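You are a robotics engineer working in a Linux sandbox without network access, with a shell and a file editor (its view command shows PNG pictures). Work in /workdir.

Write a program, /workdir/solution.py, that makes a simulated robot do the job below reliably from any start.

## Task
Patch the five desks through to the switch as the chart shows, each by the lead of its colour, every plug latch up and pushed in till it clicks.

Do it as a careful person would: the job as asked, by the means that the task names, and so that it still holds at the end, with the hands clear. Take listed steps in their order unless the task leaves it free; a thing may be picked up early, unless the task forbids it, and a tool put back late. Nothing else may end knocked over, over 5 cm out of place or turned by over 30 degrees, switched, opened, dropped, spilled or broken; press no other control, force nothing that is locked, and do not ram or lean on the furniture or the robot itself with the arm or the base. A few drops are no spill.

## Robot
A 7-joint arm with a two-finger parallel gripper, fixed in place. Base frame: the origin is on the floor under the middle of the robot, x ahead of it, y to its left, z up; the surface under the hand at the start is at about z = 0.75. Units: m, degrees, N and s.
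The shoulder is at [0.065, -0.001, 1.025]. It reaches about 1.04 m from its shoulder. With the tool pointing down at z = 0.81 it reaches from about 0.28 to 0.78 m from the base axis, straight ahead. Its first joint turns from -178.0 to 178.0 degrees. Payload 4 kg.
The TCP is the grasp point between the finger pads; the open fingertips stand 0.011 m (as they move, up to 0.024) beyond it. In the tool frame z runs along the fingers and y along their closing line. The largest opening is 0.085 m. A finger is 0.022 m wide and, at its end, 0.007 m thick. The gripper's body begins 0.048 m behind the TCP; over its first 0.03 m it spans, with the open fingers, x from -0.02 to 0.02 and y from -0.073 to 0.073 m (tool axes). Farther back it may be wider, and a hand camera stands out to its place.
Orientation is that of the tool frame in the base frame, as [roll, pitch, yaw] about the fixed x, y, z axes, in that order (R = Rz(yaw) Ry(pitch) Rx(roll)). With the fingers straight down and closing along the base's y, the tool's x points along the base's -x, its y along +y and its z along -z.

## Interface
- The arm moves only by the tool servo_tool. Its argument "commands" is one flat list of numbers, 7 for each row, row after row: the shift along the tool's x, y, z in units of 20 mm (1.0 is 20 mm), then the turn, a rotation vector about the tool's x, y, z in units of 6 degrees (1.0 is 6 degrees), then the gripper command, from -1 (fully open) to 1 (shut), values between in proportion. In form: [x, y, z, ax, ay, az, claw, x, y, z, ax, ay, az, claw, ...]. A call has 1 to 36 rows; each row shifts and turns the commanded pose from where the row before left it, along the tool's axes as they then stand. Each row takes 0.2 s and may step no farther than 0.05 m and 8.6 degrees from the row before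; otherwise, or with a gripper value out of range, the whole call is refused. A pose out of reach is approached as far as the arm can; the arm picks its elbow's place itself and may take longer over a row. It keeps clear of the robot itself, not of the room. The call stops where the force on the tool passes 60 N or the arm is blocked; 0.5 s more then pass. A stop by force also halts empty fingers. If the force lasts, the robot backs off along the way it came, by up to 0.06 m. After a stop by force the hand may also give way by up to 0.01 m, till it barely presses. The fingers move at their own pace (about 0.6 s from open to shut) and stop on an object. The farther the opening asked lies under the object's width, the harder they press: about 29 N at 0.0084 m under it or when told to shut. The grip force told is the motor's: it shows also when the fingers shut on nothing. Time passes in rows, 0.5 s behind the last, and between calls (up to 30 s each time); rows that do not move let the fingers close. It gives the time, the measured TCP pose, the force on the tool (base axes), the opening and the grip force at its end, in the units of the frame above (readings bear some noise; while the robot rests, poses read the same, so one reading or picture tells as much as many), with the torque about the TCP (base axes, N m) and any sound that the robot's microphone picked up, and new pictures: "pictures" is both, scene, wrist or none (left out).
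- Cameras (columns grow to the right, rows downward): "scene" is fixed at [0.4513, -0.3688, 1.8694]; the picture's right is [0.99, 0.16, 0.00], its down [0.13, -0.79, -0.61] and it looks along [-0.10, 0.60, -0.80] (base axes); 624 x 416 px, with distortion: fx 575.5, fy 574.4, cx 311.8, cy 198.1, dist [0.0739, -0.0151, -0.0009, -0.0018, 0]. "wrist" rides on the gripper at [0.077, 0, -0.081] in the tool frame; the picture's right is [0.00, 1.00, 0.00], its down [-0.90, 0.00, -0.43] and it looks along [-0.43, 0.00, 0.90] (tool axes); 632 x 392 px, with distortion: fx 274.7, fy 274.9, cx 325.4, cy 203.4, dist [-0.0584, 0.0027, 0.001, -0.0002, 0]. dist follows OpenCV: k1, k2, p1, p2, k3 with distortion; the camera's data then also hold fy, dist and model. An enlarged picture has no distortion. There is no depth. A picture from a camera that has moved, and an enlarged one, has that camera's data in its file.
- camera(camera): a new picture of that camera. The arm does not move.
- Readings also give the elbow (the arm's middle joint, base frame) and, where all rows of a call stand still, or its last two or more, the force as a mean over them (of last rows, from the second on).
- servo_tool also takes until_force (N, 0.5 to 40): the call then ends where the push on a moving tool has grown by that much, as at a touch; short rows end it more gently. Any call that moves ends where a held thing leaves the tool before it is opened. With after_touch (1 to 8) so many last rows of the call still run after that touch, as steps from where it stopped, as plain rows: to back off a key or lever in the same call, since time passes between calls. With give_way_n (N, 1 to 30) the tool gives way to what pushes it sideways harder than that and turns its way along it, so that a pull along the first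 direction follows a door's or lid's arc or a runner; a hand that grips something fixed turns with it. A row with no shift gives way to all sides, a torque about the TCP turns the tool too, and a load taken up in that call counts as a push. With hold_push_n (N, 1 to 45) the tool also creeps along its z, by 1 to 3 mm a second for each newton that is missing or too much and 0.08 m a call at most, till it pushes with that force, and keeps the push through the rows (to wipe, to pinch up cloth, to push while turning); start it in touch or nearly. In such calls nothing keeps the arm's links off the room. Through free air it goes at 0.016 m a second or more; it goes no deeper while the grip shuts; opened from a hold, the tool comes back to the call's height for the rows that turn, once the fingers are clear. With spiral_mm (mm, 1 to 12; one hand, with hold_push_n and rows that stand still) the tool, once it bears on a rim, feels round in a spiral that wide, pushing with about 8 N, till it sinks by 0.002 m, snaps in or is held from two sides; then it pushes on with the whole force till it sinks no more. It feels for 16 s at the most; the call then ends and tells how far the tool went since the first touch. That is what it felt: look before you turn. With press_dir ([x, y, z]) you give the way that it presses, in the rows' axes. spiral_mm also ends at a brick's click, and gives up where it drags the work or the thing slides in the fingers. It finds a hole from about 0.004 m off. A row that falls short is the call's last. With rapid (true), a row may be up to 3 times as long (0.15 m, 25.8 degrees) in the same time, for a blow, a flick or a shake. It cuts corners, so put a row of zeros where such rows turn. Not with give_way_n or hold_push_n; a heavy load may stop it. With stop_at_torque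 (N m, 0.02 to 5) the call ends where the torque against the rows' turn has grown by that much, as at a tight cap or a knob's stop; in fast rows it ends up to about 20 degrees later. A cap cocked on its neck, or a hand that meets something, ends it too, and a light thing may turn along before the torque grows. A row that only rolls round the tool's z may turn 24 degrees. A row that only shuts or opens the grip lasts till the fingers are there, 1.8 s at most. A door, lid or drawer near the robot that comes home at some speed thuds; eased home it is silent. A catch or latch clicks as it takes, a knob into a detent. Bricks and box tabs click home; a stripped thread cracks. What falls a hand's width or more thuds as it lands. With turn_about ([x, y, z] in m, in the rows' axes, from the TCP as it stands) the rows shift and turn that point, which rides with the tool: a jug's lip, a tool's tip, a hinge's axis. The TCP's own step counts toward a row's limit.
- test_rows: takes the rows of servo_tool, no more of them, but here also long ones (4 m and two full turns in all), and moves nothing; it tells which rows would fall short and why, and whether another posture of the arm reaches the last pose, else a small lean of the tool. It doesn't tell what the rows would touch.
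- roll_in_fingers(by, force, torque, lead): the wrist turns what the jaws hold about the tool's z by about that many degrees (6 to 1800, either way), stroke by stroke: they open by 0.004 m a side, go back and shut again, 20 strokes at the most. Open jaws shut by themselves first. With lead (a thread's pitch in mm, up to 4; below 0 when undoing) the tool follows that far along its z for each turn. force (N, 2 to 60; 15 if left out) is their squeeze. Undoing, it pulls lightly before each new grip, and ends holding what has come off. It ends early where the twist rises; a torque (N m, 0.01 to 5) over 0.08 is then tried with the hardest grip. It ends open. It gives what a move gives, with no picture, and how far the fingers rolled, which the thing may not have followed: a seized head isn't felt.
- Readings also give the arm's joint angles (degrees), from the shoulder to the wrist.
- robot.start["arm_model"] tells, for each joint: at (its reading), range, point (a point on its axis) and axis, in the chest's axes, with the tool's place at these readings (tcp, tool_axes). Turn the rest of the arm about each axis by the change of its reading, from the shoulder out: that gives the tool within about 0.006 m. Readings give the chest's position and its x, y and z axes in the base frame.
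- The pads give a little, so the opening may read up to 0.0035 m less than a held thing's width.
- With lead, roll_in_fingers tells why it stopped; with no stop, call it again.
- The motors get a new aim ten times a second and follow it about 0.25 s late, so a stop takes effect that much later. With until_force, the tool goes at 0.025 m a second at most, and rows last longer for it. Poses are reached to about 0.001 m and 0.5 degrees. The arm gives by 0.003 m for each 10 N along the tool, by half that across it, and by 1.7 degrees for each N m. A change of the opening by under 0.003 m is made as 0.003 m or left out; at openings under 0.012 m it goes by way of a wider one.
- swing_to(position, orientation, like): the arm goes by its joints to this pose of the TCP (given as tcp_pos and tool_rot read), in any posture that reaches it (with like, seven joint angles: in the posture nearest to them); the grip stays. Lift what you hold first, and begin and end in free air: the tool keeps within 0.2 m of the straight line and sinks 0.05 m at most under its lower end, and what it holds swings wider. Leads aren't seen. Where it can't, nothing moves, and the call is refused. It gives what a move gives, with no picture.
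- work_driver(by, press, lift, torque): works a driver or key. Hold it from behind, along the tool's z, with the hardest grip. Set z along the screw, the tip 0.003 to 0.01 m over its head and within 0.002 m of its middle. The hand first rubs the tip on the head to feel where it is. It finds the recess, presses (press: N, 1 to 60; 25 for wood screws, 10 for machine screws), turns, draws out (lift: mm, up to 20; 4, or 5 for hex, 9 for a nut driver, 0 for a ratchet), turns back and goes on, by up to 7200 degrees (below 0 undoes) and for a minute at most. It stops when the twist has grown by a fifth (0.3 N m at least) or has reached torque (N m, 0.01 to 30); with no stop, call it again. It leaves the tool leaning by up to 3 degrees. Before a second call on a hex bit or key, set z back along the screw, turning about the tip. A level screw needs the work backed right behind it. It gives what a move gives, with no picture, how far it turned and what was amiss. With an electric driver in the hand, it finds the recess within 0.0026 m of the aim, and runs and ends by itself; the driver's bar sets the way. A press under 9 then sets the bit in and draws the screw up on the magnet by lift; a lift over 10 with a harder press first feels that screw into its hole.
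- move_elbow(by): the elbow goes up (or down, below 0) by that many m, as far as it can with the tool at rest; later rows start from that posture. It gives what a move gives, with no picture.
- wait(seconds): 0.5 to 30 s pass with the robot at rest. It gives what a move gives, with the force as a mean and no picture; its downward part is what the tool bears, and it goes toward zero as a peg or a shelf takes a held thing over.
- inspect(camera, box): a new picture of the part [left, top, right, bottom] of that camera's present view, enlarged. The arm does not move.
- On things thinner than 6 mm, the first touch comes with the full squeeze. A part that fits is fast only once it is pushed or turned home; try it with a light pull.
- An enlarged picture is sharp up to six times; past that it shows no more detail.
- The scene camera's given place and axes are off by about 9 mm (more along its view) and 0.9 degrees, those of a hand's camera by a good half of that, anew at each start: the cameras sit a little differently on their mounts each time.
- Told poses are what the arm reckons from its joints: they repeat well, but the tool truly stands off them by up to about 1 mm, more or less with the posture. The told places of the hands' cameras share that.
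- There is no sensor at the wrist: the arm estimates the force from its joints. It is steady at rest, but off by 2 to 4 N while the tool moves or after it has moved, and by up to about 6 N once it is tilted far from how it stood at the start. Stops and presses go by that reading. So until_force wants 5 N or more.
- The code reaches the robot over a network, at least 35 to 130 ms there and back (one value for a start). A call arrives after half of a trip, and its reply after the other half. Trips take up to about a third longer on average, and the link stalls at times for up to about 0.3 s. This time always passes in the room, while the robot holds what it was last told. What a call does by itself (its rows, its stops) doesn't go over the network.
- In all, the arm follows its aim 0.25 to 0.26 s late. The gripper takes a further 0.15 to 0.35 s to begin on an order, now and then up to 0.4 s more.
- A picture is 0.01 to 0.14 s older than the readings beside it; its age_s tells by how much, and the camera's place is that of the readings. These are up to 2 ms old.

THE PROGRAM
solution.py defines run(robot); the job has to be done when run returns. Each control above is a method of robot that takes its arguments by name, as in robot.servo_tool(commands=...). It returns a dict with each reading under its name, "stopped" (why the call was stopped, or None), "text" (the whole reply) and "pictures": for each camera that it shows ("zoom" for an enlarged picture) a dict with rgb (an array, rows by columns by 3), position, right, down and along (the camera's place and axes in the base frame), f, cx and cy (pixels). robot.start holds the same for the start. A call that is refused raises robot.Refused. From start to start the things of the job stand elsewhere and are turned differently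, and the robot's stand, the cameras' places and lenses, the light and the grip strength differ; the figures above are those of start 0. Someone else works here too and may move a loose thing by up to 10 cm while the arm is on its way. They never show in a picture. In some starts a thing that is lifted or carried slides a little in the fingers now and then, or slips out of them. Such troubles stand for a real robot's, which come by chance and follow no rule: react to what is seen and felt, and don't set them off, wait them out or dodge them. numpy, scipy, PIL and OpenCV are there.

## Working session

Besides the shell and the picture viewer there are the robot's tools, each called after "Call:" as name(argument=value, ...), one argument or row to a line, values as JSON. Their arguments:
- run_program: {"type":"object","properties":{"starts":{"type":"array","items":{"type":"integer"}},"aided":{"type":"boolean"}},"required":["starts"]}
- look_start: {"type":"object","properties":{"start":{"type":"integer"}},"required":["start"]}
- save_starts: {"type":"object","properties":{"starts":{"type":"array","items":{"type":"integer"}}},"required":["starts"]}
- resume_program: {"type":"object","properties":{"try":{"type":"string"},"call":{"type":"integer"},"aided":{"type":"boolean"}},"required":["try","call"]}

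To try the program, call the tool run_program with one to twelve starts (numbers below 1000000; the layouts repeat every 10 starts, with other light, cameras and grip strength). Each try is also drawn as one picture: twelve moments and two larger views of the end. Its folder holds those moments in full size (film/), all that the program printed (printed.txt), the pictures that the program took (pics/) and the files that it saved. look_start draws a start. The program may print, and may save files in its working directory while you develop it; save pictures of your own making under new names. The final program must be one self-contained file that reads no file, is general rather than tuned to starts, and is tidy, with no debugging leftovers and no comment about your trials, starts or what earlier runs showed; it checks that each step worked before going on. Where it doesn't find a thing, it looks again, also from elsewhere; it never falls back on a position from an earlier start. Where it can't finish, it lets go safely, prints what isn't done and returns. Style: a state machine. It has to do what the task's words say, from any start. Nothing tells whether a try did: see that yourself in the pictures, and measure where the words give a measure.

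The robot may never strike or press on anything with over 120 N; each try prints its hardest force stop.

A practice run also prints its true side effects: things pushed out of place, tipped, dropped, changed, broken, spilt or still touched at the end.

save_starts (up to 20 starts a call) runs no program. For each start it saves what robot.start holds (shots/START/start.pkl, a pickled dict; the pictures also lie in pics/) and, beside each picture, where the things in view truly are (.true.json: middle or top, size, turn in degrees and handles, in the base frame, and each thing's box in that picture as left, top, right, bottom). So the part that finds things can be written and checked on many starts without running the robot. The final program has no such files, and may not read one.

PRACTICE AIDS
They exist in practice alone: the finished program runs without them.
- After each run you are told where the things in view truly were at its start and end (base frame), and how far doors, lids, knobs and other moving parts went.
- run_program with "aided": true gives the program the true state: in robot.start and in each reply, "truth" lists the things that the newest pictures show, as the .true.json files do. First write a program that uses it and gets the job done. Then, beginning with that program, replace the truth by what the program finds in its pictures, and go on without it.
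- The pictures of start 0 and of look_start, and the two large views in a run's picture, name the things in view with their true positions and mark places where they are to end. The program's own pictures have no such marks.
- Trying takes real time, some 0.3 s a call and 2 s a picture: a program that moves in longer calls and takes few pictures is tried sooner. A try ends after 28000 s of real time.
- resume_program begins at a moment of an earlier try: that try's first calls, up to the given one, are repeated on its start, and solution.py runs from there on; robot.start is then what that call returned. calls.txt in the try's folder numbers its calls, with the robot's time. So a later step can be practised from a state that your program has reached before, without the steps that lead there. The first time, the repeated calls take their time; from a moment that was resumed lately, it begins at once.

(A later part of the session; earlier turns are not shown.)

```bash
cd /workdir && cat src/a_head.py && sed -n 1,380p src/h_job.py
```

```text
"""Patch five desks through to a switch as the patch chart shows.

The wrist camera finds the two boxes, calibrates its own mount on their jacks and labels, and
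reads the chart.  Then, plug by plug: look, grip from above, carry, measure plug and jack in one
picture, push till the latch clicks, let go.  `Job` is the state machine.
"""
import math
from collections import Counter, defaultdict
from dataclasses import dataclass, field, replace
from enum import Enum, auto
from itertools import combinations, permutations, product, takewhile

import cv2
import numpy as np
from scipy import ndimage
from scipy.optimize import least_squares
from scipy.spatial.distance import cdist
from scipy.spatial.transform import Rotation

MM = 0.001
UP = np.array([0.0, 0.0, 1.0])
TABLE_Z = 0.75
WORKING_WIDTH = 1.06
LEADS = 5

# The boxes.  Heights are above the table.
PORTS, PITCH = 6, 38 * MM
BOX_WIDTH, BOX_DEPTH, BOX_HEIGHT = 249 * MM, 105 * MM, 60 * MM
JACK_HEIGHT, FRAME_HEIGHT = 30 * MM, 30.9 * MM
FRAME_SIZE, LABEL_SIZE, LABEL_BACK = (19.2 * MM, 18.9 * MM), (33.4 * MM, 22.5 * MM), 15.1 * MM

# A plug, from the middle of its coloured boot: x toward the nose, z toward the latch.
BOOT = np.array([12.2, 7.0, 6.0]) * MM
NOSE = np.array([30.2, 5.85, 4.05]) * MM
LATCH = np.array([10.2, 2.1, 7.1]) * MM
TAIL = -22.4 * MM
SEATED = 13.5 * MM
CABLE_LENGTH, CABLE_WIDTH = 0.555, 4.6 * MM

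# The hand.
FULL_GAP, OPEN = 85 * MM, 22 * MM
TIP, HOVER = 24.5 * MM, 100 * MM
# Its outline beside the jaws: height over the fingertips, and how far it stands out from a pad.
HAND = np.array([[0, 7.5], [6, 10], [12, 13], [39, 14], [46, 29], [60, 37], [80, 48]]) * MM

# The arm: its shoulder, the way from its wrist to the TCP, and how far it gives for each newton.
SHOULDER = np.array([0.065, 0.0, 1.025])
WRIST, GIVE = 0.31, 0.3 * MM


def unit(v):
    return np.asarray(v, float) / np.linalg.norm(v)


def wrap(degrees):
    return (degrees + 180) % 360 - 180


def bearing(v):
    return math.degrees(math.atan2(v[1], v[0]))


def level_axes(heading):
    """Columns: ahead, left and up, for a heading in degrees."""
    return Rotation.from_euler("z", heading, degrees=True).as_matrix()


def tool_axes(heading, lean=0.0):
    """Fingers down, or leaning ahead; they close across the heading and the camera is behind."""
    return Rotation.from_euler("yz", [180 - lean, heading], degrees=True).as_matrix()


def rectangle(middle, a, b):
    return np.array([middle - a - b, middle + a - b, middle + a + b, middle - a + b])


def stretch(pos, heading=0.0, lean=0.0):
    """How far the wrist is from the shoulder.  The elbow is straight at 0.73."""
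    return np.linalg.norm(pos - WRIST * tool_axes(heading, lean)[:, 2] - SHOULDER)


def lean_for(pos, heading, most=16):
    """The least lean that brings the pose within easy reach."""
    return min(range(0, most + 1, 4), key=lambda lean: max(stretch(pos, heading, lean), 0.695))
STANDOFF = 19 * MM
PLAY, UNLATCHED = 1.2 * MM, 2.5 * MM  # How far out a plug may seem when it is home, and when it surely isn't.
IN_FINGERS = np.array([0.8 * MM, 1 * MM, 2 * MM, 0.005, 0.1, 0.005])  # How far off a held plug may sit.
MAX_SURVEYS, MAX_ROUNDS, MAX_SHUNTS, MAX_PUSHES, MAX_FAULTS = 3, 45, 3, 3, 8


class Caught(Exception):
    """A cable holds the hand."""


class State(Enum):
    SURVEY = auto()
    CALIBRATE = auto()
    READ = auto()
    CHOOSE = auto()
    SHUNT = auto()
    PICK = auto()
    INSPECT = auto()
    GRIP = auto()
    LIFT = auto()
    CARRY = auto()
    ALIGN = auto()
    ENTER = auto()
    PUSH = auto()
    RELEASE = auto()
    TOW = auto()
    REGRIP = auto()
    SET_DOWN = auto()
    PUT_BACK = auto()
    LET_GO = auto()
    TURN_OVER = auto()
    CHECK = auto()
    RETIRE = auto()
    DONE = auto()


@dataclass(eq=False)
class Socket:
    """A jack that the chart wants filled."""
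    lead: int
    box: Box
    index: int
    name: str
    filled: bool = False
    clicked: bool = False
    pushes: int = 0
    play: float = PLAY

    def seat(self):
        return Plug(self.lead, self.box.port(self.index, back=SEATED - NOSE[0]), self.box.axes)

    @property
    def lean(self):
        """How the hand has to lean to push a plug in here."""
        return lean_for(self.box.port(self.index, 50 * MM), self.box.heading)

    def vacate(self):
        self.filled, self.clicked, self.pushes, self.play = False, False, 0, PLAY


class Job:
    def __init__(self, robot):
        self.robot = robot
        self.arm = Arm(robot)
        self.eye = Eye(robot, self.arm)
        self.boxes, self.views, self.sockets, self.snags = [], [], [], []
        self.surveys, self.rounds, self.searches, self.faults = 0, 0, 0, 0
        self.chosen = None
        self.tries, self.shunts = Counter(), Counter()
        self.over, self.turnings, self.tows = defaultdict(set), defaultdict(list), defaultdict(list)

    def run(self):
        state = State.SURVEY
        while state is not State.DONE:
            try:
                state = self.step(state)
            except Exception as trouble:
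                state = self.recover(state, trouble)
        if not self.sockets:
            print("Not done: the boxes or the chart could not be made out.")
        for socket in self.sockets:
            if not socket.filled:
                print("Not done:", socket.name)

    def step(self, state):
        return getattr(self, state.name.lower())()

    def recover(self, state, trouble):
        """After a refused call or a picture that made no sense: lets go safely and starts afresh."""
        print(f"{state.name} was given up: {trouble!r}")
        self.faults += 1
        self.arm.aim_here()
        if state is State.RETIRE:
            return State.DONE
        if self.chosen:
            self.snags.append(self.chosen)
        if state in (State.LIFT, State.CARRY, State.ALIGN, State.TURN_OVER):
            return State.SET_DOWN
        return State.LET_GO

    # Finding the boxes and reading the chart.

    def survey(self):
        """Sweeps the table for the two boxes; each further sweep looks from elsewhere."""
        self.surveys += 1
        if self.surveys > MAX_SURVEYS:
            return State.RETIRE
        self.arm.open_to(OPEN)
        if self.arm.joints[5] > 0 or self.surveys > 1:
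            self.arm.reset_posture()
        self.boxes, self.views = [], []
        start = bearing(self.arm.pos - SHOULDER)
        reach, lean, distance = ((0.6, 15, 0.38), (0.7, 25, 0.42), (0.5, 5, 0.4))[self.surveys - 1]
        for azimuth in sorted(range(-35 - 10 * self.surveys, 96 + 10 * self.surveys, 30), key=lambda a: abs(a - start)):
            self.eye.face(SHOULDER * [1, 1, 0] + level_axes(azimuth) @ [reach, 0, TABLE_Z + BOX_HEIGHT], azimuth, lean, distance)
            for box in find_boxes(self.eye.shoot()):
                if all(np.linalg.norm(box.foot - other.foot) > 0.1 for other in self.boxes):
                    self.boxes.append(box)
            if len(self.boxes) == 2:
                self.boxes.sort(key=lambda box: -bearing(box.foot))
                return State.CALIBRATE
        return State.SURVEY

    def calibrate(self):
        for k, turn, lean, distance, slant in [(0, 0, 25, 0.27, 15), (0, 80, 0, 0.28, 12), (0, -65, 5, 0.30, 12),
                                               (1, -90, 0, 0.28, 12), (1, 0, 30, 0.27, 15), (1, 60, 5, 0.30, 12)]:
            box = self.boxes[k]
            self.eye.face(box.foot + UP * 45 * MM, box.heading + turn + 5 * (self.surveys - 1), lean, distance, slant)
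            view = self.eye.shoot(box.marks(), 20)
            self.views.append((view, bright_quads(view)))
            self.eye.mount, self.boxes, counts, miss = calibrate(self.views, self.boxes, self.eye.mount)
        self.say("calibrated", counts, miss)
        return State.READ if min(counts) >= 2 * PORTS and miss < 0.6 else State.SURVEY

    def read(self):
        """Reads the labels and the chart, from one place after another, till they agree."""
        bench = self.bench = Bench(self.boxes)
        views = [view for view, _ in self.views]
        self.stand_back()
        white = bench.survey_table(self.eye.shoot())
        ahead, left, _ = bench.axes.T
        for side, lean, distance in ((0, 40, 0.42), (0.03, 50, 0.42), (-0.06, 45, 0.4), (0, 35, 0.48)):
            for box in self.boxes:
                box.names = read_labels(views, box)
            middle = bench.spot(0.17, side, 0.14)
            self.eye.face(middle, bench.heading, lean, distance)
            rows = read_chart(self.eye.shoot(rectangle(middle, left * 0.2, ahead * 0.06 + UP * 0.12)), white, self.boxes)
            self.say("chart", bench.depth, [(a, round(b), c) for a, b, c in rows])
            self.sockets = self.sockets_for(rows)
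            if self.sockets:
                self.palette = Palette(white, [hue for _, hue, _ in rows])
                return State.CHOOSE
            for box in self.boxes:
                self.eye.face(box.port(2.5, BOX_HEIGHT, LABEL_BACK), box.heading, lean - 30, 0.28)
                views.append(self.eye.shoot(box.marks(), 20))
        return State.SURVEY

    def sockets_for(self, rows):
        """The jacks that the chart's rows name; none unless each row joins one box to the other."""
        names = [name for desk, _, port in rows for name in (desk, port)]
        if len(rows) != LEADS or None in names or len(set(names)) < len(names):
            return []
        for boxes in (self.boxes, self.boxes[::-1]):
            if all(box.names.count(name) == 1 for box, name in zip(boxes * LEADS, names)):
                return [Socket(lead, box, box.names.index(name), f"{colour_name(hue)} lead in {name}")
                        for lead, (desk, hue, port) in enumerate(rows) for box, name in zip(boxes, (desk, port))]
        return []

    # Choosing a plug.

    def withdraw(self, to, heading, lean):
        """Moves the empty hand away from its work, feeling for a cable that has caught on a finger."""
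        guard = {"until_force": 11} if len(self.seated()) > 1 else {}
        for _ in range(3):
            arrived = self.arm.travel(to, heading, lean, **guard)
            if not self.arm.stopped:
                return arrived
            self.unhook()
        raise Caught

    def unhook(self):
        """Opens wide and passes over the jacks: there the cable's own pull draws it off the finger."""
        arm, bench = self.arm, self.bench
        side = np.clip((arm.aim - bench.middle) @ bench.axes[:, 1], -0.1, 0.1)
        self.say("unhook", (arm.aim - bench.middle) @ bench.axes / MM, arm.force @ bench.axes)
        arm.line(bench.spot(-0.06, side, 0.11), until_force=20)
        if arm.pos[2] > bench.table + 0.08:
            arm.open_to(FULL_GAP)
            arm.line(bench.spot(0.02, side, 0.11), until_force=20)
            arm.line(bench.above(arm.aim, 0.28), until_force=11)
            arm.open_to(OPEN)

    def stand_back(self, side=0.0):
        """Takes the hand high above the table, from where the camera sees all of it."""
        arm, bench = self.arm, self.bench
        pose = bench.spot(-0.165, side, 0.35), bench.heading, -6
        if arm.aim[2] < bench.table + 0.125:
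            self.withdraw(bench.above(arm.aim, 0.13), arm.heading, arm.lean)
        if not self.withdraw(*pose) or abs(arm.joints[2]) > 120 or arm.joints[5] > 0:
            arm.reset_posture()
            arm.travel(*pose)
        if abs(arm.joints[2]) > 70:
            arm.raise_elbow()

    def seated(self):
        return [socket.seat() for socket in self.sockets if socket.filled]

    def anchor(self, lead):
        """The lead's plug that is in its jack already, or None."""
        return next((plug for plug in self.seated() if plug.lead == lead), None)

    def overview(self):
        bench, side = self.bench, (0, 0.15, -0.15)[self.searches % 3]
        self.stand_back(side)
        ahead, left, _ = bench.axes.T
        views = [self.eye.shoot(rectangle(bench.spot(-0.15, side + half), left * 0.14, ahead * 0.16)) for half in (0.12, -0.12)]
        views.append(self.eye.shoot())
        return Plan(views, self.palette, bench, self.seated(), bench.spot(-0.15, side), bench.axes, (0.24, 0.55), MM)

    def failures(self, plug):
        """How often the plug has been tried in vain where it lies now.  Out of reach counts as once."""
        out_of_reach = not can_reach(plug.pos, plug.heading) or self.bench.to_edge(plug.pos) < 0
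        tries = sum(old.lead == plug.lead and np.linalg.norm(old.pos - plug.pos) < 15 * MM for old in self.snags)
        return 2 * tries + 1 if out_of_reach else tries

    def snag(self, state):
        self.snags.append(self.chosen)
        return state

    def sidings(self, lead, plugs):
        """Where the lead may wait: first where it lies, then where it can be drawn to."""
        poor = sum(6 * bool(hemmed_in(self.plan, plug.pos, plug.heading) or self.failures(plug)) for plug in plugs)
        sidings = [Siding(outline_of(plugs), poor)]
        if len(plugs) == 2 and self.shunts[lead] < MAX_SHUNTS:
            burden = set.union(*map(self.plan.on_top, plugs)) - {HIDDEN}
            for siding in plan_sidings(self.plan, plugs, [plug for plug in self.loose if plug.lead != lead]):
                siding.cost += 5 * len(burden) + 1.5 * self.shunts[lead]
                sidings.append(siding)
        return sidings

    def schedule(self, loose):
        """The order in which the leads get least in each other's way, and for each lead the places
        where it may wait, the best first."""
        def arrange(order):
            own, chosen = {}, {}
            for k, lead in enumerate(order):
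                exposed = np.linalg.norm([exposures[first, lead] for first in order[:k]], axis=0).sum(-1) if k else 0
                own[lead] = efforts[lead] + exposed + 8 * k * bool(self.anchor(lead)) - 12 * k * (self.tries[lead] // 6)
                chosen[lead] = own[lead].argmin()
            costs = dict(own)
            for k, lead in 2 * list(enumerate(order)):
                costs[lead] = (own[lead] + sum(jostles[first, lead][chosen[first]] for first in order[:k])
                               + sum(jostles[lead, later][:, chosen[later]] for later in order[k + 1:]))
                chosen[lead] = costs[lead].argmin()
            return (sum(own[lead][chosen[lead]] for lead in order)
                    + sum(jostles[first, later][chosen[first], chosen[later]] for first, later in combinations(order, 2))), costs

        sidings = {lead: self.sidings(lead, plugs) for lead, plugs in loose.items()}
        efforts = {lead: np.array([siding.cost for siding in sidings[lead]], float) for lead in loose}
        exposures, jostles = {}, {}
        for first, later in permutations(loose, 2):
            seats = [socket.seat() for socket in self.sockets if socket.lead == first]
            weight = 1 + any(brink(self.bench, plug) is not None for plug in loose[later])
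            exposures[first, later] = weight * exposure(self.bench, seats, np.array([siding.outline[:2] for siding in sidings[later]]))
            jostles[first, later] = jostling(sidings[first], sidings[later], later in self.over[first])
        nearest_first = sorted(loose, key=lambda lead: min(self.bench.room(plug.pos) for plug in loose[lead]))
        _, costs = min(map(arrange, permutations(nearest_first)), key=lambda arrangement: arrangement[0])
        self.say("order", tuple(costs), [round(float(np.min(c)), 1) for c in costs.values()], [round(float(c[0]), 1) for c in costs.values()], list(self.over.items()))
        return {lead: [sidings[lead][k] for k in np.argsort(cost)] for lead, cost in costs.items()}

    def choose(self):
        self.rounds += 1
        empty = [socket for socket in self.sockets if not socket.filled]
        if not empty or self.rounds > MAX_ROUNDS:
            return State.CHECK
        self.plan = self.overview()
        loose = {lead: self.plan.loose_plugs(lead) for lead in {socket.lead for socket in empty}}
        self.searches = 0 if all(loose.values()) else self.searches + 1
        loose = {lead: plugs for lead, plugs in loose.items() if plugs}
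        if not loose:
            return State.CHOOSE
        self.loose, self.doubted = [plug for plugs in loose.values() for plug in plugs], []
        for lead, plugs in loose.items():
            # A crossing that was seen once counts for as long as the two leads touch.
            self.over[lead] = self.over[lead].union(*map(self.plan.on_top, plugs)) & self.plan.touching(lead) & set(loose)
        order = self.schedule(loose)
        moves = [(lead, sidings[0]) for lead, sidings in order.items() if sidings[0].path]
        if moves:
            self.move = min(moves, key=lambda move: (len(self.over[move[0]]), move[1].cost))
            return State.SHUNT
        # A lead that is woven into a half-patched one gets one end plugged in before it can be hauled away.
        first = next(iter(order))
        woven = self.over[first] if self.anchor(first) else ()
        lead = next((lead for lead in order if lead in woven and not self.anchor(lead) and self.tries[lead] < 4), first)
        self.tries[lead] += 1
        self.move = next(((lead, siding) for siding in order[lead] if siding.path), None)
        plugs, sockets = loose[lead], sorted((s for s in empty if s.lead == lead), key=lambda s: -bearing(s.box.foot))
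        # The left plug of a pair goes to the left box, so that the lead isn't crossed.
        if len(plugs) == 2:
            self.pairs = list(zip(max(permutations(plugs), key=lambda pair: winding(*pair)), sockets))
        else:
            self.pairs = list(product(plugs, sockets))
        return State.PICK

    def shunt(self):
        """Sets the shut fingers down inside a lead's bend, and draws it to where the patched leads
        won't come to lie on its plugs."""
        arm, (lead, siding) = self.arm, self.move
        self.shunts[lead] += 1
        self.say("shunt", lead, (siding.path[0].pos - self.bench.middle) @ self.bench.axes / MM, (siding.path[-1].pos - self.bench.middle) @ self.bench.axes / MM, round(siding.path[-1].heading - siding.path[0].heading), round(siding.path[-1].lean), ((siding.outline[:2] - self.bench.middle) @ self.bench.axes[:, :2] / MM).ravel())
        shift = self.plan.parallax(siding.path[0].pos)
        height = self.reach_for(siding.path[0], shift)
        self.say("touched", height)
        if abs(height) < 2.5 * MM:
            path = siding.path + siding.path[-2:-1]
            arm.follow([(hook.pos + shift + UP * (height + 0.7 * MM), hook.axes) for hook in path], until_force=9)
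        arm.line(arm.aim + UP * 40 * MM, step=10 * MM, until_force=11)
        arm.open_to(OPEN)
        return State.CHOOSE

    def pick(self):
        """Of the lead's plugs, the one that gives least trouble.  Else the one whose jack is nearer
        to the cable, as that leaves the other plug where it lies."""
        self.plug, self.socket = min(self.pairs, key=lambda pair: (
            self.failures(pair[0]), not pair[0].score, pair[0] in self.doubted,
            np.linalg.norm(pair[0].cable.mean(0) - pair[1].seat().pos)))
        self.chosen, self.others = self.plug, [plug for plug in self.loose if plug is not self.plug]
        self.pinned = bool(self.over[self.plug.lead] or self.plan.on_top(self.plug, 0.1))
        if self.failures(self.plug) % 2:
            return State.SHUNT if self.move else State.TOW
        return State.INSPECT

    def overlook(self, point, heading):
        """The stance that has the camera above the point and a little behind it."""
        lean = lean_for(self.bench.above(point + level_axes(heading)[:, 0] * 45 * MM, HOVER + 15 * MM), heading)
        return self.eye.stance(point, heading, lean, (self.bench.table + 0.196 - point[2]) / math.cos(math.radians(10 + lean)), 10)

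    def inspect(self):
        """A close look, and the choice of a grasp."""
        plug = self.plug
        self.arm.travel(*self.overlook(plug.pos, plug.heading))
        view = self.eye.shoot(rectangle(plug.at(-15 * MM), plug.axes[:, 0] * 50 * MM, plug.axes[:, 1] * 50 * MM))
        near = Plan([view], self.palette, self.bench, self.seated(), plug.pos, plug.axes, (80 * MM, 60 * MM), 0.5 * MM)
        doubt, likeness = (10 * MM, 0.9) if plug.score else (25 * MM, 0.7)
        found = [p for p in near.search(plug.lead)
                 if np.linalg.norm(p.pos - plug.pos) < doubt and p.axes[:, 0] @ plug.axes[:, 0] > likeness]
        if not found:
            return self.snag(State.CHOOSE if plug.score else State.PICK)
        leads = self.palette.classify(view)
        self.plug = fit_plug(view, leads, found[0], np.array([3 * MM, 3 * MM, 1 * MM, 0.02, 0.03, 0.1]))
        self.plug.cable = plug.cable
        self.covered = is_covered(near, self.plug)
        self.roll = latch_roll(view, leads, self.plug)
        if self.roll is None:
            self.roll = latch_side(view, self.plug) * (10 if self.covered else 120)
        # The fingers square a plug that is a little askew.  Across its corners they jam, and try again rolled farther.
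        tilt = 0 if self.covered or abs(self.roll) > 90 else np.clip(abs(self.roll) - 12, 0, 45)
        grasps = (plan_grasp(near, self.plug, self.others, self.socket.lean, math.copysign(tilt + more, self.roll)) for more in (0, 20))
        self.grasps = list(takewhile(bool, grasps))
        self.say("near", self.plug, "notch", self.roll * MM, "covered", self.covered, self.grasps[0] if self.grasps else None)
        if not self.grasps or self.plug.score < 0.3:
            return self.snag(State.PICK)
        if abs(self.roll) > 55 and len(self.pairs) > 1 and plug not in self.doubted:
            self.doubted.append(plug)
            return State.PICK
        return State.GRIP

    # Picking it up.

    def come_down(self, grasp):
        """Lowers the open fingers till they touch.  Returns how far that is above the table."""
        arm = self.arm
        arm.open_to(grasp.gap)
        if (arm.line(self.bench.above(grasp.landing, HOVER), grasp.axes, rest=0)
                and arm.line(grasp.landing + UP * 40 * MM, step=20 * MM)):
            arm.touch(-UP * 52 * MM, 7)
        return arm.pos[2] - grasp.pos[2]

    def grip(self):
        self.grasp = self.grasps.pop(0)
```

```bash
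cd /workdir && sed -n 381,721p src/h_job.py; cat src/b_arm.py
```

```text
        arm, plug, grasp = self.arm, self.plug, self.grasp
        height = self.come_down(grasp)
        self.say("touched", height)
        if abs(height) > 6.5 * MM:
            return self.snag(State.CHOOSE)
        arm.line(grasp.pos + UP * (height + 0.8 * MM), step=6 * MM, until_force=10)
        if abs(grasp.roll) > 15:
            # The lower finger rises as it shuts: let it bear on the table.
            arm.line(arm.aim - UP * (0.8 + abs(grasp.roll) / 25) * MM)
        arm.open_to(0)
        if arm.gap > 2 * BOOT[1] + 2 * MM and height < 3 * MM and abs(grasp.roll) <= 15:
            # A cable lies beside the boot: grip above it.
            arm.open_to(grasp.gap)
            arm.line(arm.aim + UP * 4.7 * MM)
            arm.open_to(0)
        self.say("shut", arm.gap, (arm.pos - grasp.pos) @ plug.axes)
        on_its_side = abs(arm.gap - 2 * BOOT[2]) < 0.8 * MM
        if abs(arm.gap - 2 * BOOT[1]) > 1.2 * MM and not on_its_side:
            jammed = arm.gap > 2 * BOOT[1]
            arm.open_to(grasp.gap)
            return State.GRIP if jammed and self.grasps else self.snag(State.CHOOSE)
        local = arm.axes.T @ (self.bench.above(plug.pos, BOOT[2] + abs(arm.axes[2, 1]) * 5 * MM) - arm.pos)
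        self.held = local * [1, 0, 1], tool_axes(0, self.socket.lean).T
        if self.covered or grasp.run_up:
            back = arm.aim - plug.axes[:, 0] * 45 * MM + UP * 6 * MM
            if hand_is_clear(self.plan, back, arm.aim_axes, arm.gap):
                arm.line(back, step=10 * MM, rest=0)
        self.askew = min((90, -90) if on_its_side else (0, 180), key=lambda askew: abs(wrap(grasp.roll + askew - self.roll)))
        return State.LIFT

    def lead_through(self, stops, force=12):
        """Carries the plug through points and headings.  False if its cable holds it back."""
        for to, heading in stops:
            self.arm.travel(to, heading, self.socket.lean, step=0.02, spin=6, until_force=force)
            if self.arm.stopped:
                return False
        return True

    def lift(self):
        if not self.lead_through([(self.bench.above(self.arm.aim, HOVER), self.arm.heading)], 16) or self.arm.gap < BOOT[2]:
            return State.PUT_BACK
        # A half-patched lead has no twist where it lies as it will in the end: its plug is turned there.
        return State.TURN_OVER if self.askew and not self.anchor(self.plug.lead) else State.CARRY

    def in_hand(self):
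        return Plug(self.plug.lead, self.arm.pos + self.arm.axes @ self.held[0], self.arm.axes @ self.held[1])

    def holds_plug(self):
        return abs(self.arm.gap - 2 * BOOT[1]) < 3 * MM

    def pose_at(self, depth):
        """The tool's pose that has the held plug square to the jack, its tip that deep in it."""
        box = self.socket.box
        axes = box.axes @ self.held[1].T
        return self.jack + box.axes[:, 0] * (depth - NOSE[0]) - axes @ self.held[0], axes

    def depth(self):
        return (self.in_hand().at(NOSE[0]) - self.jack) @ self.socket.box.axes[:, 0]

    def arch_from(self, anchor):
        """Points and headings that lift a half-patched lead off the table and lay it down from above."""
        arm, box = self.arm, self.socket.box
        ahead, left, _ = box.axes.T
        span = (self.jack - anchor) @ left
        side, lifted = np.sign(span), self.bench.above(arm.aim, 0.25) - anchor
        last = anchor + left * (span + side * 0.07) - ahead * 0.09 + UP * 0.09
        turn = arm.turn_to(last, box.heading + side * 45)
        return [(anchor + lifted * min(1, 0.85 * CABLE_LENGTH / np.linalg.norm(lifted)), arm.heading),
                (anchor + left * side * 0.1 - ahead * 0.15 + UP * 0.38, arm.heading + turn / 2), (last, arm.heading + turn)]

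    def carry(self):
        arm, socket, bench = self.arm, self.socket, self.bench
        self.jack, self.misses = socket.box.port(socket.index), 0
        pos, axes = self.pose_at(-STANDOFF)
        anchor = self.anchor(socket.lead)
        self.say("pinned", self.pinned and bool(anchor))
        if anchor and not self.pinned and not self.lead_through(self.arch_from(anchor.at(TAIL))):
            # The cable runs under another after all: go on low.
            arm.line(bench.above(arm.aim, max(HOVER, arm.aim[2] - bench.table - 0.15)))
        goal = bench.above(pos, HOVER), socket.box.heading
        self.say("detour", *[x for p, h in plan_detour(self.plan, self.plug, self.others, goal) for x in ((p - bench.middle) @ bench.axes / MM, round(h - bench.heading))])
        self.lead_through(plan_detour(self.plan, self.plug, self.others, goal))
        for rise in (40 * MM, -20 * MM, None):
            if self.lead_through([goal], 18):
                break
            self.say("held back", (arm.aim - bench.middle) @ bench.axes / MM, arm.force @ bench.axes)
            if rise is None or arm.gap < BOOT[2]:
                return State.PUT_BACK
            # Cables that bind on each other come free when they are slackened and drawn on another line.
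            back = bench.above(arm.aim - unit((pos - arm.aim) * [1, 1, 0]) * 0.05 - bench.axes[:, 0] * 0.03, HOVER + rise)
            self.lead_through([(back, arm.heading)])
        if self.askew:
            return State.TURN_OVER
        if arm.line(pos, axes, step=0.015, rest=2):
            self.say("carried", arm.force @ socket.box.axes, arm.gap)
            return State.ALIGN
        return self.snag(State.SET_DOWN)

    # Plugging it in.

    def align(self):
        """Measures the plug in the fingers and the jack in one picture."""
        arm, box = self.arm, self.socket.box
        guess = self.in_hand()
        frame = rectangle(self.jack, box.axes[:, 1] * 13 * MM, UP * 15 * MM)
        view = self.eye.shoot(np.vstack([guess.hull(4 * MM), frame]))
        leads = self.palette.classify(view)
        rough = fit_plug(view, leads, guess, 2 * IN_FINGERS, reach=6 * MM)
        nose = nose_tip(view, rough)
        plug = fit_plug(view, leads, guess, IN_FINGERS, nose=nose, start=rough)
        jack = locate_jack(view, box, self.socket.index)
        self.say("align", plug, (plug.pos - guess.pos) @ guess.axes / MM, nose is not None, jack is not None and (jack - self.jack) @ box.axes / MM, 0.0)
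        if plug.score < 0.25 or not self.holds_plug():
            return State.SET_DOWN
        pitch = Rotation.from_matrix(tool_axes(0) @ arm.axes.T @ plug.axes).as_rotvec(degrees=True)[1]
        self.held = arm.axes.T @ (plug.pos - arm.pos), tool_axes(0, pitch).T
        self.sight = arm.axes.T @ unit(plug.at(NOSE[0]) - view.pos)
        if jack is not None:
            self.jack = jack
        if abs(pitch - self.socket.lean) > 17 or not hand_is_clear(self.plan, *self.pose_at(SEATED - 4 * MM), arm.gap, 0):
            return State.SET_DOWN
        return State.ENTER

    def enter(self):
        """Brings the nose into the jack's mouth."""
        arm, ahead = self.arm, self.socket.box.axes[:, 0]
        arm.heard = ""
        arm.line(*self.pose_at(-5 * MM), step=6 * MM)
        arm.touch(ahead * (SEATED + 8 * MM), 8)
        met = self.depth()
        self.say("met", met)
        if self.holds_plug() and met < 3 * MM:
            self.misses += 1
            if self.misses == 1 and -10 * MM < met < -1.2 * MM:
                # The picture gave the nose's line of sight; the touch tells how far along it the nose is.
                self.held = self.held[0] - self.sight * met / (arm.axes @ self.sight @ ahead), self.held[1]
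                arm.line(arm.aim - ahead * 5 * MM, rest=0)
                return State.ENTER
            arm.press(ahead, 15, 10, spiral_mm=3)
            self.say("spiral", self.depth())
            if self.depth() > 3 * MM:
                self.square_up()
        if self.holds_plug() and self.depth() > 2.5 * MM:
            return State.PUSH
        arm.line(*self.pose_at(-STANDOFF), step=8 * MM, rest=2)
        return State.ALIGN if self.misses < 4 and self.holds_plug() else State.SET_DOWN

    def square_up(self):
        """Feeling for the mouth leaves the plug askew: turns it square about its nose."""
        depth = self.depth()
        self.jack = self.in_hand().at(NOSE[0]) - self.socket.box.axes[:, 0] * depth
        self.arm.line(*self.pose_at(depth - 0.5 * MM))

    def push(self):
        """Presses harder and harder till the latch clicks, then once more to the stop."""
        arm, socket = self.arm, self.socket
        ahead = socket.box.axes[:, 0]
        for force in (17, 24, 31, 38, 45)[:5 if socket.pushes and not socket.clicked else 4]:
            arm.press(ahead, force, 9)
            self.say("pressed", force, self.depth(), arm.force @ socket.box.axes, arm.heard)
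            if "snap" in arm.heard:
                arm.press(ahead, force, 5)
                break
        arm.relax(ahead)
        self.say("home", self.depth(), arm.force @ socket.box.axes)
        socket.pushes += 1
        if not socket.clicked and "snap" not in arm.heard and socket.pushes >= MAX_PUSHES:
            if arm.line(*self.pose_at(-STANDOFF), step=4 * MM, until_force=20):
                socket.vacate()
                return State.SET_DOWN
        return State.RELEASE

    def release(self):
        arm, socket = self.arm, self.socket
        arm.open_to(OPEN)
        arm.line(arm.aim - socket.box.axes[:, 0] * 3 * MM + UP * 5 * MM, rest=0)
        socket.clicked |= "snap" in arm.heard
        self.withdraw(self.bench.above(arm.aim, HOVER), socket.box.heading, socket.lean)
        if self.judge(socket):
            return State.REGRIP
        if socket.filled:
            self.snags.clear()
        return State.CHOOSE

    def judge(self, socket):
        """Looks at the jack, up to three times, and notes whether it is done.  True if its plug
        wants another push."""
        seat = socket.seat()
        for side, turn in ((0, 0), (25 * MM, 15), (-25 * MM, -15)):
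            self.withdraw(*self.overlook(seat.at(0, side), socket.box.heading + turn))
            view = self.eye.shoot(seat.hull(12 * MM))
            leads = self.palette.classify(view)
            paint_hull(leads, view.project(block(seat.pos, seat.axes, [NOSE[0] - SEATED, -0.03, 8 * MM], [0.06, 0.03, 0.03])), BARE)
            plug = fit_plug(view, leads, seat, np.array([6 * MM, 1.5 * MM, 0.3 * MM, 0.02, 0.03, 0.05]), reach=5 * MM)
            self.say("seat", plug, (plug.pos - seat.pos) @ seat.axes / MM, 0.0 if latch_roll(view, leads, plug) is None else 0.002)
            if plug.score > 0.35:
                break
        else:
            socket.vacate()
            return False
        self.socket, self.plug = socket, plug
        short = (seat.pos - plug.pos) @ seat.axes[:, 0]
        socket.clicked &= short < UNLATCHED
        if socket.clicked:
            socket.filled = short < socket.play
            socket.play = max(PLAY, short + 0.8 * MM) if socket.filled else UNLATCHED
        else:
            socket.filled = short < 0.8 * MM and socket.pushes > 1 and latch_roll(view, leads, plug) is not None
        return not socket.filled

    def regrip(self):
        """Takes hold of a plug that sits in its jack, but not home."""
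        arm, socket, plug = self.arm, self.socket, self.plug
        pos = plug.at(-5 * MM, 0, -4 * MM) - tool_axes(socket.box.heading, socket.lean)[:, 2] * TIP
        arm.heard = ""
        arm.travel(self.bench.above(pos, HOVER), socket.box.heading, socket.lean)
        if arm.line(pos, step=10 * MM, until_force=8):
            arm.open_to(0)
        if self.holds_plug():
            self.held = arm.axes.T @ (plug.pos - arm.pos), tool_axes(0, socket.lean).T
            self.jack = socket.box.port(socket.index)
            return State.PUSH
        socket.pushes += 1
        if socket.pushes <= MAX_PUSHES:
            return State.RELEASE
        arm.open_to(OPEN)
        return State.CHOOSE

    # Getting at plugs that lie badly.

    def reach_for(self, grasp, shift):
        """Takes the fingers to a grasp that was planned from afar, and down till they touch."""
        self.arm.rise_to(self.bench.table + HOVER)
        self.arm.travel(self.bench.above(grasp.pos + shift, HOVER), grasp.heading, grasp.lean)
        return self.come_down(replace(grasp, pos=grasp.pos + shift))

    def tow(self):
        """Draws a plug that the fingers can't get at into the open by its cable."""
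        arm, earlier = self.arm, self.tows[self.plug.lead]
        tow = plan_tow(self.plan, self.plug, self.others, [spot for pos, spot in earlier if np.linalg.norm(pos - self.plug.pos) < 25 * MM])
        self.say("tow", tow and ((tow[0].pos - self.bench.middle) @ self.bench.axes / MM, ("PULL", "SWING")[len(tow[1]) - 2], (tow[1][-1][0] - self.bench.middle) @ self.bench.axes / MM, round(tow[1][-1][1] - tow[0].heading)))
        if tow is None:
            return self.snag(State.CHOOSE)
        grasp, path = tow
        earlier.append((self.plug.pos, grasp.pos))
        height = self.reach_for(grasp, self.plan.parallax(grasp.pos))
        if abs(height) < 5.5 * MM:
            arm.line(arm.aim + UP * 0.6 * MM, rest=0)
            arm.open_to(0)
            self.say("touched", height, "shut", arm.gap)
            if 0.4 < arm.gap / CABLE_WIDTH < 1.7:
                for to, heading in path:
                    if not arm.travel(to, heading, step=10 * MM, spin=6, until_force=9):
                        break
                if hand_is_clear(self.plan, self.bench.above(arm.aim, TIP), arm.aim_axes, grasp.gap):
                    arm.touch(self.bench.above(arm.aim, TIP - 5 * MM) - arm.aim)
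            arm.open_to(grasp.gap)
        return self.snag(State.CHOOSE)

    def free_place(self, near, headings, fronts):
        """The clear bit of table for the held plug that is nearest to a point, and a heading for it.
        `fronts` are the millimetres that it may lie in front of the boxes."""
        bench, anchor = self.bench, self.anchor(self.plug.lead)
        image = np.where(self.plan.leads == self.plug.lead, 0, clutter(self.plan, self.others))
        places = (bench.spot(0, (near - bench.middle) @ bench.axes[:, 1], BOOT[2])
                  + patch(-np.array(fronts), range(-126, 127, 14)) @ bench.axes.T)
        edge = brink(bench, self.chosen)

        def cost(pos, heading):
            if anchor:
                risk = 20 * (np.linalg.norm(pos - anchor.pos) > 0.8 * CABLE_LENGTH)
            else:
                # A lead that hangs over the edge mustn't be paid out any farther.
                risk = edge is not None and max(0, np.linalg.norm(self.chosen.pos - edge) + 0.05 - np.linalg.norm(pos - edge)) / (5 * MM)
            return crowding(self.plan, image, pos, heading) + np.linalg.norm((pos - near)[:2]) / 0.08 + risk

        return min(product(places, headings), key=lambda place: cost(*place))

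    def lay_down(self, pos, heading, roll=0.0):
        arm, height = self.arm, HOVER - 10 * MM
        arm.rise_to(self.bench.table + height)
        arm.travel(self.bench.above(pos, height), heading, arm.lean, step=0.02, spin=6, until_force=12)
        if arm.stopped:
            roll = 0
        axes = rolled_axes(arm.heading, arm.lean, roll)
        arm.line(arm.aim + (arm.aim_axes - axes) @ self.held[0], axes, until_force=15)
        arm.touch(-UP * (arm.aim[2] - self.bench.table))

    def set_down(self):
        """Lays the held plug on a free bit of table."""
        if self.arm.gap > 3 * MM:
            self.lay_down(*self.free_place(self.arm.aim, self.arm.heading + np.array([0, -30, 30]), range(90, 190, 14)))
        return State.LET_GO

    def put_back(self):
        """Takes a plug whose cable is caught back to where it lay."""
        if self.arm.gap > 3 * MM:
            self.lay_down(self.grasp.pos, self.grasp.heading)
        return self.snag(State.LET_GO)

    def let_go(self):
        if self.faults <= MAX_FAULTS + 1:
            self.arm.open_to(OPEN)
        if self.faults > MAX_FAULTS:
            return State.RETIRE
        return State.CHOOSE if self.sockets else State.SURVEY

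    def turn_over(self):
        """Lays the held plug down on an edge, so that it tips toward latch up.  Upside down, it is
        rolled against the last time."""
        arm, rolls = self.arm, self.turnings[self.plug.lead]
        rolls.append(-math.copysign(60, rolls[-1] if rolls and self.askew == 180 else self.askew))
        self.say("turn", self.askew, rolls)
        self.lay_down(*self.free_place(arm.aim, self.bench.heading + np.array([0, -20, 20]), (130, 145, 160)), rolls[-1])
        arm.open_to(OPEN + 6 * MM)
        arm.line(arm.aim - arm.aim_axes[:, 2] * 30 * MM, step=6 * MM, until_force=11)
        arm.line(self.bench.above(arm.aim, HOVER), until_force=11)
        return State.CHOOSE if len(rolls) % 4 else self.snag(State.CHOOSE)

    # Finishing.

    def check(self):
        """A last look at every plug, as later work may have loosened one."""
        self.stand_back()
        for socket in sorted(self.sockets, key=lambda s: bearing(s.seat().pos)):
            if socket.filled and self.judge(socket) and self.rounds <= MAX_ROUNDS:
                return State.REGRIP
        done = all(socket.filled for socket in self.sockets)
        return State.RETIRE if done or self.rounds > MAX_ROUNDS else State.CHOOSE

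    def retire(self):
        if self.sockets:
            self.stand_back()
        return State.DONE

    def say(self, *what):
        pass


def run(robot):
    Job(robot).run()
class Arm:
    """Absolute moves on top of the robot's relative rows."""

    def __init__(self, robot):
        self.robot = robot
        self.claw = -1.0
        self.heard = ""
        self.note(robot.start)
        self.aim_here()

    def note(self, reply):
        self.pos = np.array(reply["tcp_pos"], float)
        self.axes = Rotation.from_euler("xyz", reply["tool_rot"], degrees=True).as_matrix()
        self.force = np.array(reply["contact_force"], float)
        self.gap = reply["finger_gap"]
        self.joints = reply["joint angles"]
        self.stopped = reply["stopped"]
        self.fell_short = any(key.startswith("out of reach") for key in reply)
        self.heard += str(reply.get("heard") or "")

    def aim_here(self):
        self.aim, self.aim_axes = self.pos.copy(), self.axes.copy()

    @property
    def heading(self):
        return bearing(self.aim_axes[:, 1]) - 90

    @property
    def lean(self):
        z = self.aim_axes[:, 2]
        return math.degrees(math.atan2(z @ level_axes(self.heading)[:, 0], -z[2]))

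    def follow(self, poses, rest=1, **options):
        """Runs through the poses, one row each.  True if nothing stopped the move."""
        while poses:
            batch, poses = poses[:34], poses[34:]
            rows, pos, axes = [], self.aim, self.aim_axes
            for to, to_axes in batch:
                turn = Rotation.from_matrix(axes.T @ to_axes).as_rotvec(degrees=True)
                rows += [*(axes.T @ (to - pos) / 0.02), *(turn / 6), self.claw]
                pos, axes = to, to_axes
            if not poses:
                rows += [0, 0, 0, 0, 0, 0, self.claw] * rest
            self.note(self.robot.servo_tool(commands=[float(r) for r in rows], **options))
            if self.stopped and "row's line" in self.stopped:
                way = unit(pos - self.aim + 1e-9)
                self.aim = self.aim + way * ((self.pos - self.aim) @ way)
                if not np.allclose(axes, self.aim_axes, atol=0.01):
                    self.aim_axes = self.axes.copy()
                return False
            if self.stopped or self.fell_short:
                self.aim_here()
                return False
            self.aim, self.aim_axes = pos.copy(), axes.copy()
        if np.linalg.norm(self.force) < 6:
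            # The commanded pose isn't reported; unloaded readings scatter round it.
            slip = Rotation.from_matrix(self.aim_axes.T @ self.axes).as_rotvec()
            self.aim = self.aim + 0.3 * (self.pos - self.aim)
            self.aim_axes = self.aim_axes @ Rotation.from_rotvec(0.3 * slip).as_matrix()
        return True

    def line(self, to, axes=None, step=0.03, **options):
        """A straight move, with at most a small turn."""
        axes = self.aim_axes if axes is None else axes
        turn = Rotation.from_matrix(self.aim_axes.T @ axes).as_rotvec()
        n = max(1, math.ceil(np.linalg.norm(to - self.aim) / step),
                math.ceil(math.degrees(np.linalg.norm(turn)) / 5))
        return self.follow([(self.aim + (to - self.aim) * s,
                             self.aim_axes @ Rotation.from_rotvec(turn * s).as_matrix())
                            for s in np.arange(1, n + 1) / n], **options)

    def turn_to(self, to, heading):
        """The turn to that pose which doesn't pass the heading that faces the robot."""
        before, after = bearing(self.aim - SHOULDER), bearing(to - SHOULDER)
        return wrap(heading - after) - wrap(self.heading - before) + wrap(after - before)

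    def travel(self, to, heading, lean=0.0, step=0.04, spin=7.5, **options):
        """A move with any turn."""
        turn, tilt = self.turn_to(to, heading), lean - self.lean
        roll = Rotation.from_matrix(tool_axes(self.heading, self.lean).T @ self.aim_axes)
        angle = math.hypot(turn, tilt) + math.degrees(roll.magnitude())
        n = max(1, math.ceil(np.linalg.norm(to - self.aim) / step), math.ceil(angle / spin))
        return self.follow([(self.aim + (to - self.aim) * s,
                             tool_axes(self.heading + turn * s, self.lean + tilt * s)
                             @ Rotation.from_rotvec(roll.as_rotvec() * (1 - s)).as_matrix())
                            for s in np.arange(1, n + 1) / n], rest=2, **options)

    def rise_to(self, z, step=0.03):
        return self.aim[2] >= z or self.line(np.append(self.aim[:2], z), step=step, rest=0)

    def touch(self, way, force=6.0):
        """Moves along `way` till it meets something.  True if it did."""
        return not self.line(self.aim + way, step=4 * MM, rest=0, until_force=force)

    def open_to(self, gap):
        claw = 1 - 2 * gap / FULL_GAP
        if claw != self.claw:
            self.claw = claw
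            self.follow([(self.aim, self.aim_axes)], rest=0)

    def press(self, way, force, rows, **options):
        """Pushes along `way` (base axes) with a steady force."""
        if self.follow([(self.aim, self.aim_axes)] * rows, rest=0, hold_push_n=force,
                       press_dir=[float(v) for v in self.aim_axes.T @ way], **options):
            self.aim = self.aim + way * ((self.pos - self.aim - GIVE * self.force) @ way)

    def relax(self, way):
        """Takes a push along `way` off."""
        self.line(self.aim + way * (GIVE * self.force @ way), step=6 * MM)

    def reset_posture(self):
        """Elbow up, and the last joint mid-range when the camera is behind the fingers."""
        azimuth = bearing(self.pos - SHOULDER)
        first = 1 if self.joints[2] > 0 else -1
        for reach, height, lean in ((0.42, 1.12, 0), (0.5, 1.15, 20), (0.35, 1.2, 10), (0.58, 1.25, 50)):
            for side in (first, -first):
                pos = SHOULDER * [1, 1, 0] + level_axes(azimuth) @ [reach, 0, height]
                rot = Rotation.from_matrix(tool_axes(azimuth, lean)).as_euler("xyz", degrees=True)
                like = [azimuth + side * 20, 25, side * 30, 85, side * 160, -75, 0]
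                try:
                    self.note(self.robot.swing_to(position=pos.tolist(), orientation=rot.tolist(), like=like))
                except self.robot.Refused:
                    continue
                self.aim_here()
                if self.joints[5] < 0:
                    return True
        return False

    def raise_elbow(self):
        try:
            self.note(self.robot.move_elbow(by=0.3))
        except self.robot.Refused:
            pass
```

```bash
cd /workdir && cat dev/t28.py && cat dev/t21.py && ls runs | tail -15 && cat dev/b.sh && cat dev/brief.py
```

```text
exec(open('/workdir/dev/lib.py').read())
for r in pickle.load(open('/workdir/tmp/twin.pkl','rb')):
    if not r['name'].startswith(sys.argv[1]): continue
    pl,socks,T,vs=load_ov(r['name']);p,t=[Plug(**x) for x in r['ps']];seat=Plug(**r['seat']);b=pl.bench
    others=[t]+[q for l in {s.lead for s in socks if not s.filled}-{p.lead} for q in pl.loose_plugs(l)]
    goal=b.above(seat.at(-STANDOFF-SEATED),HOVER),seat.heading;t0=time.time();d=plan_detour(pl,p,others,goal);t0=time.time()-t0
    L=lambda p:'(%4.0f,%4.0f)'%tuple(((p-r['mid'])@r['A'])[:2]/MM);f=find_bend([p,t])
    if not f: print(r['name'][9:],'no bend');continue
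    if d or not -0.28<((r['twin']-r['mid'])@r['A'])[0]<-0.08: print(r['name'][9:],p.lead,L(p.pos),'true',L(r['twin']),'direct',L(follow_twin(p,t,f[0],[goal])[0]),*(('via',round(d[0][1]-p.heading),L(d[0][0]),L(d[1][0]),'->',L(follow_twin(p,t,f[0],d+[goal])[0])) if d else ()))
print(t0)
# what happens to the twin when a lead's first plug is put in
exec(open('/workdir/dev/lib.py').read())
rows=[]
for run in sys.argv[1:]:
    try: P=pics(run);m,B,pal=cal(run)
    except Exception as e: continue
    sel=[p for p in P if p['tag'] in('CHOOSE',) and p['pic']['f']<300 and p['truth']]
    mid=(B[0].foot+B[1].foot)/2;A=B[0].axes;h0=bearing(A[:,0])
    def st(p,c):
        T=[t for t in p['truth'] if t['name']==c+' plug']
        return [t for t in T if t['centre'][2]>0.777 and ((np.array(t['centre'])-mid)@A)[0]>-0.03],[t for t in T if not(t['centre'][2]>0.777 and ((np.array(t['centre'])-mid)@A)[0]>-0.03)]
    L=lambda t:((np.array(t['centre'])-mid)@A)[:2]*1e3
    for a,b in zip(sel,sel[1:]):
        for c in('yellow','blue','red','green','orange'):
            s0,l0=st(a,c);s1,l1=st(b,c)
            if len(s0)==0 and len(l0)==2 and len(s1)==1 and len(l1)==1:
                h=np.radians(wrap(l0[0]['yaw']+90-h0));u=np.array([np.cos(h),np.sin(h)]);p=(L(l0[0])+L(l0[1]))/2;bend=p-280*u;j=L(s1[0])
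                rows.append((np.linalg.norm(j-bend)-280,run[1:3]+':'+run[9:]+':'+str(a['n']),c[:3],p,np.degrees(h),j,L(l1[0]),wrap(l1[0]['yaw']+90-h0),np.linalg.norm(L(l1[0])-j)))
rows.sort(key=lambda r:r[0])
for r in rows: print('%4.0f %-11s %s pair(%4.0f,%4.0f) h%4.0f jack %4.0f -> twin(%4.0f,%4.0f) h%4.0f moved %3.0f to jack %3.0f'%(r[0],r[1],r[2],*r[3],r[4],r[5][1],*r[6],r[7],np.linalg.norm(r[6]-r[3]),r[8]))
023_start95
023_start96
023_start97
024_start100
024_start101
024_start102
024_start103
024_start104
024_start105
024_start106
024_start107
024_start108
024_start109
024_start111
024_start112
#!/bin/bash
cd /workdir; python3 dev/brief.py "$@" | sed 's/\[STOP stopped in row [0-9]*: it sank[^]]*\]//g; s/([0-9.,-]*) //; s/G(22 r-\?0 u0) //; s/ |n0\.[0-9]* k/ k/;s/ p-\?[0-2]\.[0-9] x-\?0\.[0-9] z-\?0\.[0-9]//; s/ 24\.5\]/]/g; s/ 42\.5\]/]/g; s/ g1[34]\.[0-9]//; s/\( S-\?[0-9.]*k[0-9.]*\((s[0-9.]*)\)\?\)\{3,\}/ CHECKS/; s/ \[SHORT [^]]*\]\]\?/ SHORT/g; s/ |a0\.[0-9]*\( p-\?[0-4]\.[0-9] x-\?[01]\.[0-9] z-\?[01]\.[0-9]\)\? k-\?[0-9.]*\( NONOSE\)\? m-\?[0-9]*\( *sp[0-9]*\)\? P17\( P24\)\?\( P31\)\?! S-\?0\.[0-9]k[0-9.]*\((s[0-9.]*)\)\?/ OK/; s/ h-\?[01] / /; s/ s0\.[89][0-9] / /; s/ k\(1\.[4-9]\|2\.[0-9]\) / /; s/ ERR[^]]*\] y[-0-9.]* t\([0-9]*\)/ t\1/g; s/ >CHOOSE//; s/ INS / /; s/ >LET_GO//' | cut -c1-${W:-150} | awk '{ if ($0 ~ /^[0-9]+ [a-z]+>[0-9]+ -?[0-9]+ (LOW )?OK$/) printf "%s %s%s; ", $1, $2, ($4=="LOW"?" L":""); else print }'
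import sys,re
for r in sys.argv[1:]:
    print('=====',r); line=''
    for l in open(f'/workdir/runs/{r}/notes.txt'):
        l=l.rstrip(); m=re.match(r'\[(\d+)\] t=(\d+) (\w+) (\w+) lead in (\w+) P\d\((.*?),(.*?),.*? y(\S+) .* s(\S+)\)',l)
        if m:
            if line: print(line)
            line=f'{m[1]} {m[3][:3]} {m[4][:3]}>{m[5]} ({float(m[6]):.3f},{float(m[7]):.3f}) {float(m[8]):.0f} s{m[9]}';continue
        s=re.sub(r'^\s*\[\d+\] ','',l).strip()
        if s.startswith('near'):
            m=re.search(r's(\S+)\) notch (\S+) covered (\w+) (.*)',s); line+=f' |n{m[1]} k{float(m[2])*1e3:.1f}{" cov" if m[3]=="True" else ""} {m[4].replace("gap","").replace("roll","r").replace("run","u")}'
        elif s.startswith('truth-est'):
            m=re.match(r'truth-est \[(.*?)\] yaw (\S+) tilt (\S+)',s); v=[float(x) for x in m[1].split()]
            if max(map(abs,v))>1.7 or abs(float(m[2]))>2: line+=f' ERR{v} y{m[2]} t{m[3]}'
        elif s.startswith('touched'):
            w=s.split(); line+=f' h{float(w[1])*1e3:.0f}'+(f' g{float(w[3])*1e3:.1f}' if len(w)>3 else '')
        elif s.startswith('shut'): line+=f' g{float(s.split()[1])*1e3:.1f}'
        elif s.startswith('carried'):
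            v=[float(x) for x in re.search(r'\[(.*?)\]',s)[1].split()]
            if max(map(abs,v))>4.5: line+=f' F{v}'
        elif s.startswith('align'):
            m=re.search(r' p(\S+) r\S+ s(\S+)\) \[(.*?)\] (\w+) (\[.*?\]|\w+) (\S+)',s); v=[round(float(x),1) for x in m[3].split()]
            line+=f' |a{m[2]} p{m[1]} x{v[0]} z{v[2]} k{float(m[6])*1e3:.1f}'+(' NONOSE' if m[4]=='False' else '')+(' NOJACK' if m[5]=='False' else '')
        elif s.startswith('met'): line+=f' m{float(s.split()[1])*1e3:.0f}'
        elif s.startswith('pressed'): line+=f' P{s.split()[1]}'+('!' if 'snap' in s else '')
        elif s.startswith('home') or s.startswith('order') or s.startswith('calibrated'): pass
        elif s.startswith('lay'): line+=' '+re.sub(r'\s+',' ',s).replace(' 0. ]',']').replace('. ',' ').replace('[ ','[')
        elif s.startswith('pinned'): line+=' LOW' if 'True' in s else ''
        elif s.startswith('lifted'): line+=f' lk{float(s.split()[-1])*1e3:.1f}'
        elif s.startswith('spiral'): line+=f' sp{float(s.split()[1])*1e3:.0f}'
        elif s.startswith('seat'):
            m=re.search(r's(\S+)\) \[\s*(\S+)',s); line+=f' S{float(m[2]):.1f}k{float(s.split()[-1])*1e3:.1f}'+(f'(s{m[1]})' if float(m[1])<0.7 else '')
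        elif s.startswith('tow'): line+=' tow'+(' None' if 'None' in s else re.sub(r'\s+',' ',s[3:]).replace(' 0.7748',''))
        elif s.startswith('chart') or s.startswith('File') or s.startswith('~') or s.startswith('^'): pass
        elif '->' in s: line+=' >'+s.split('-> ')[1][:6]
        else: line+=' ['+s[:90]+']'
    print(line)
```

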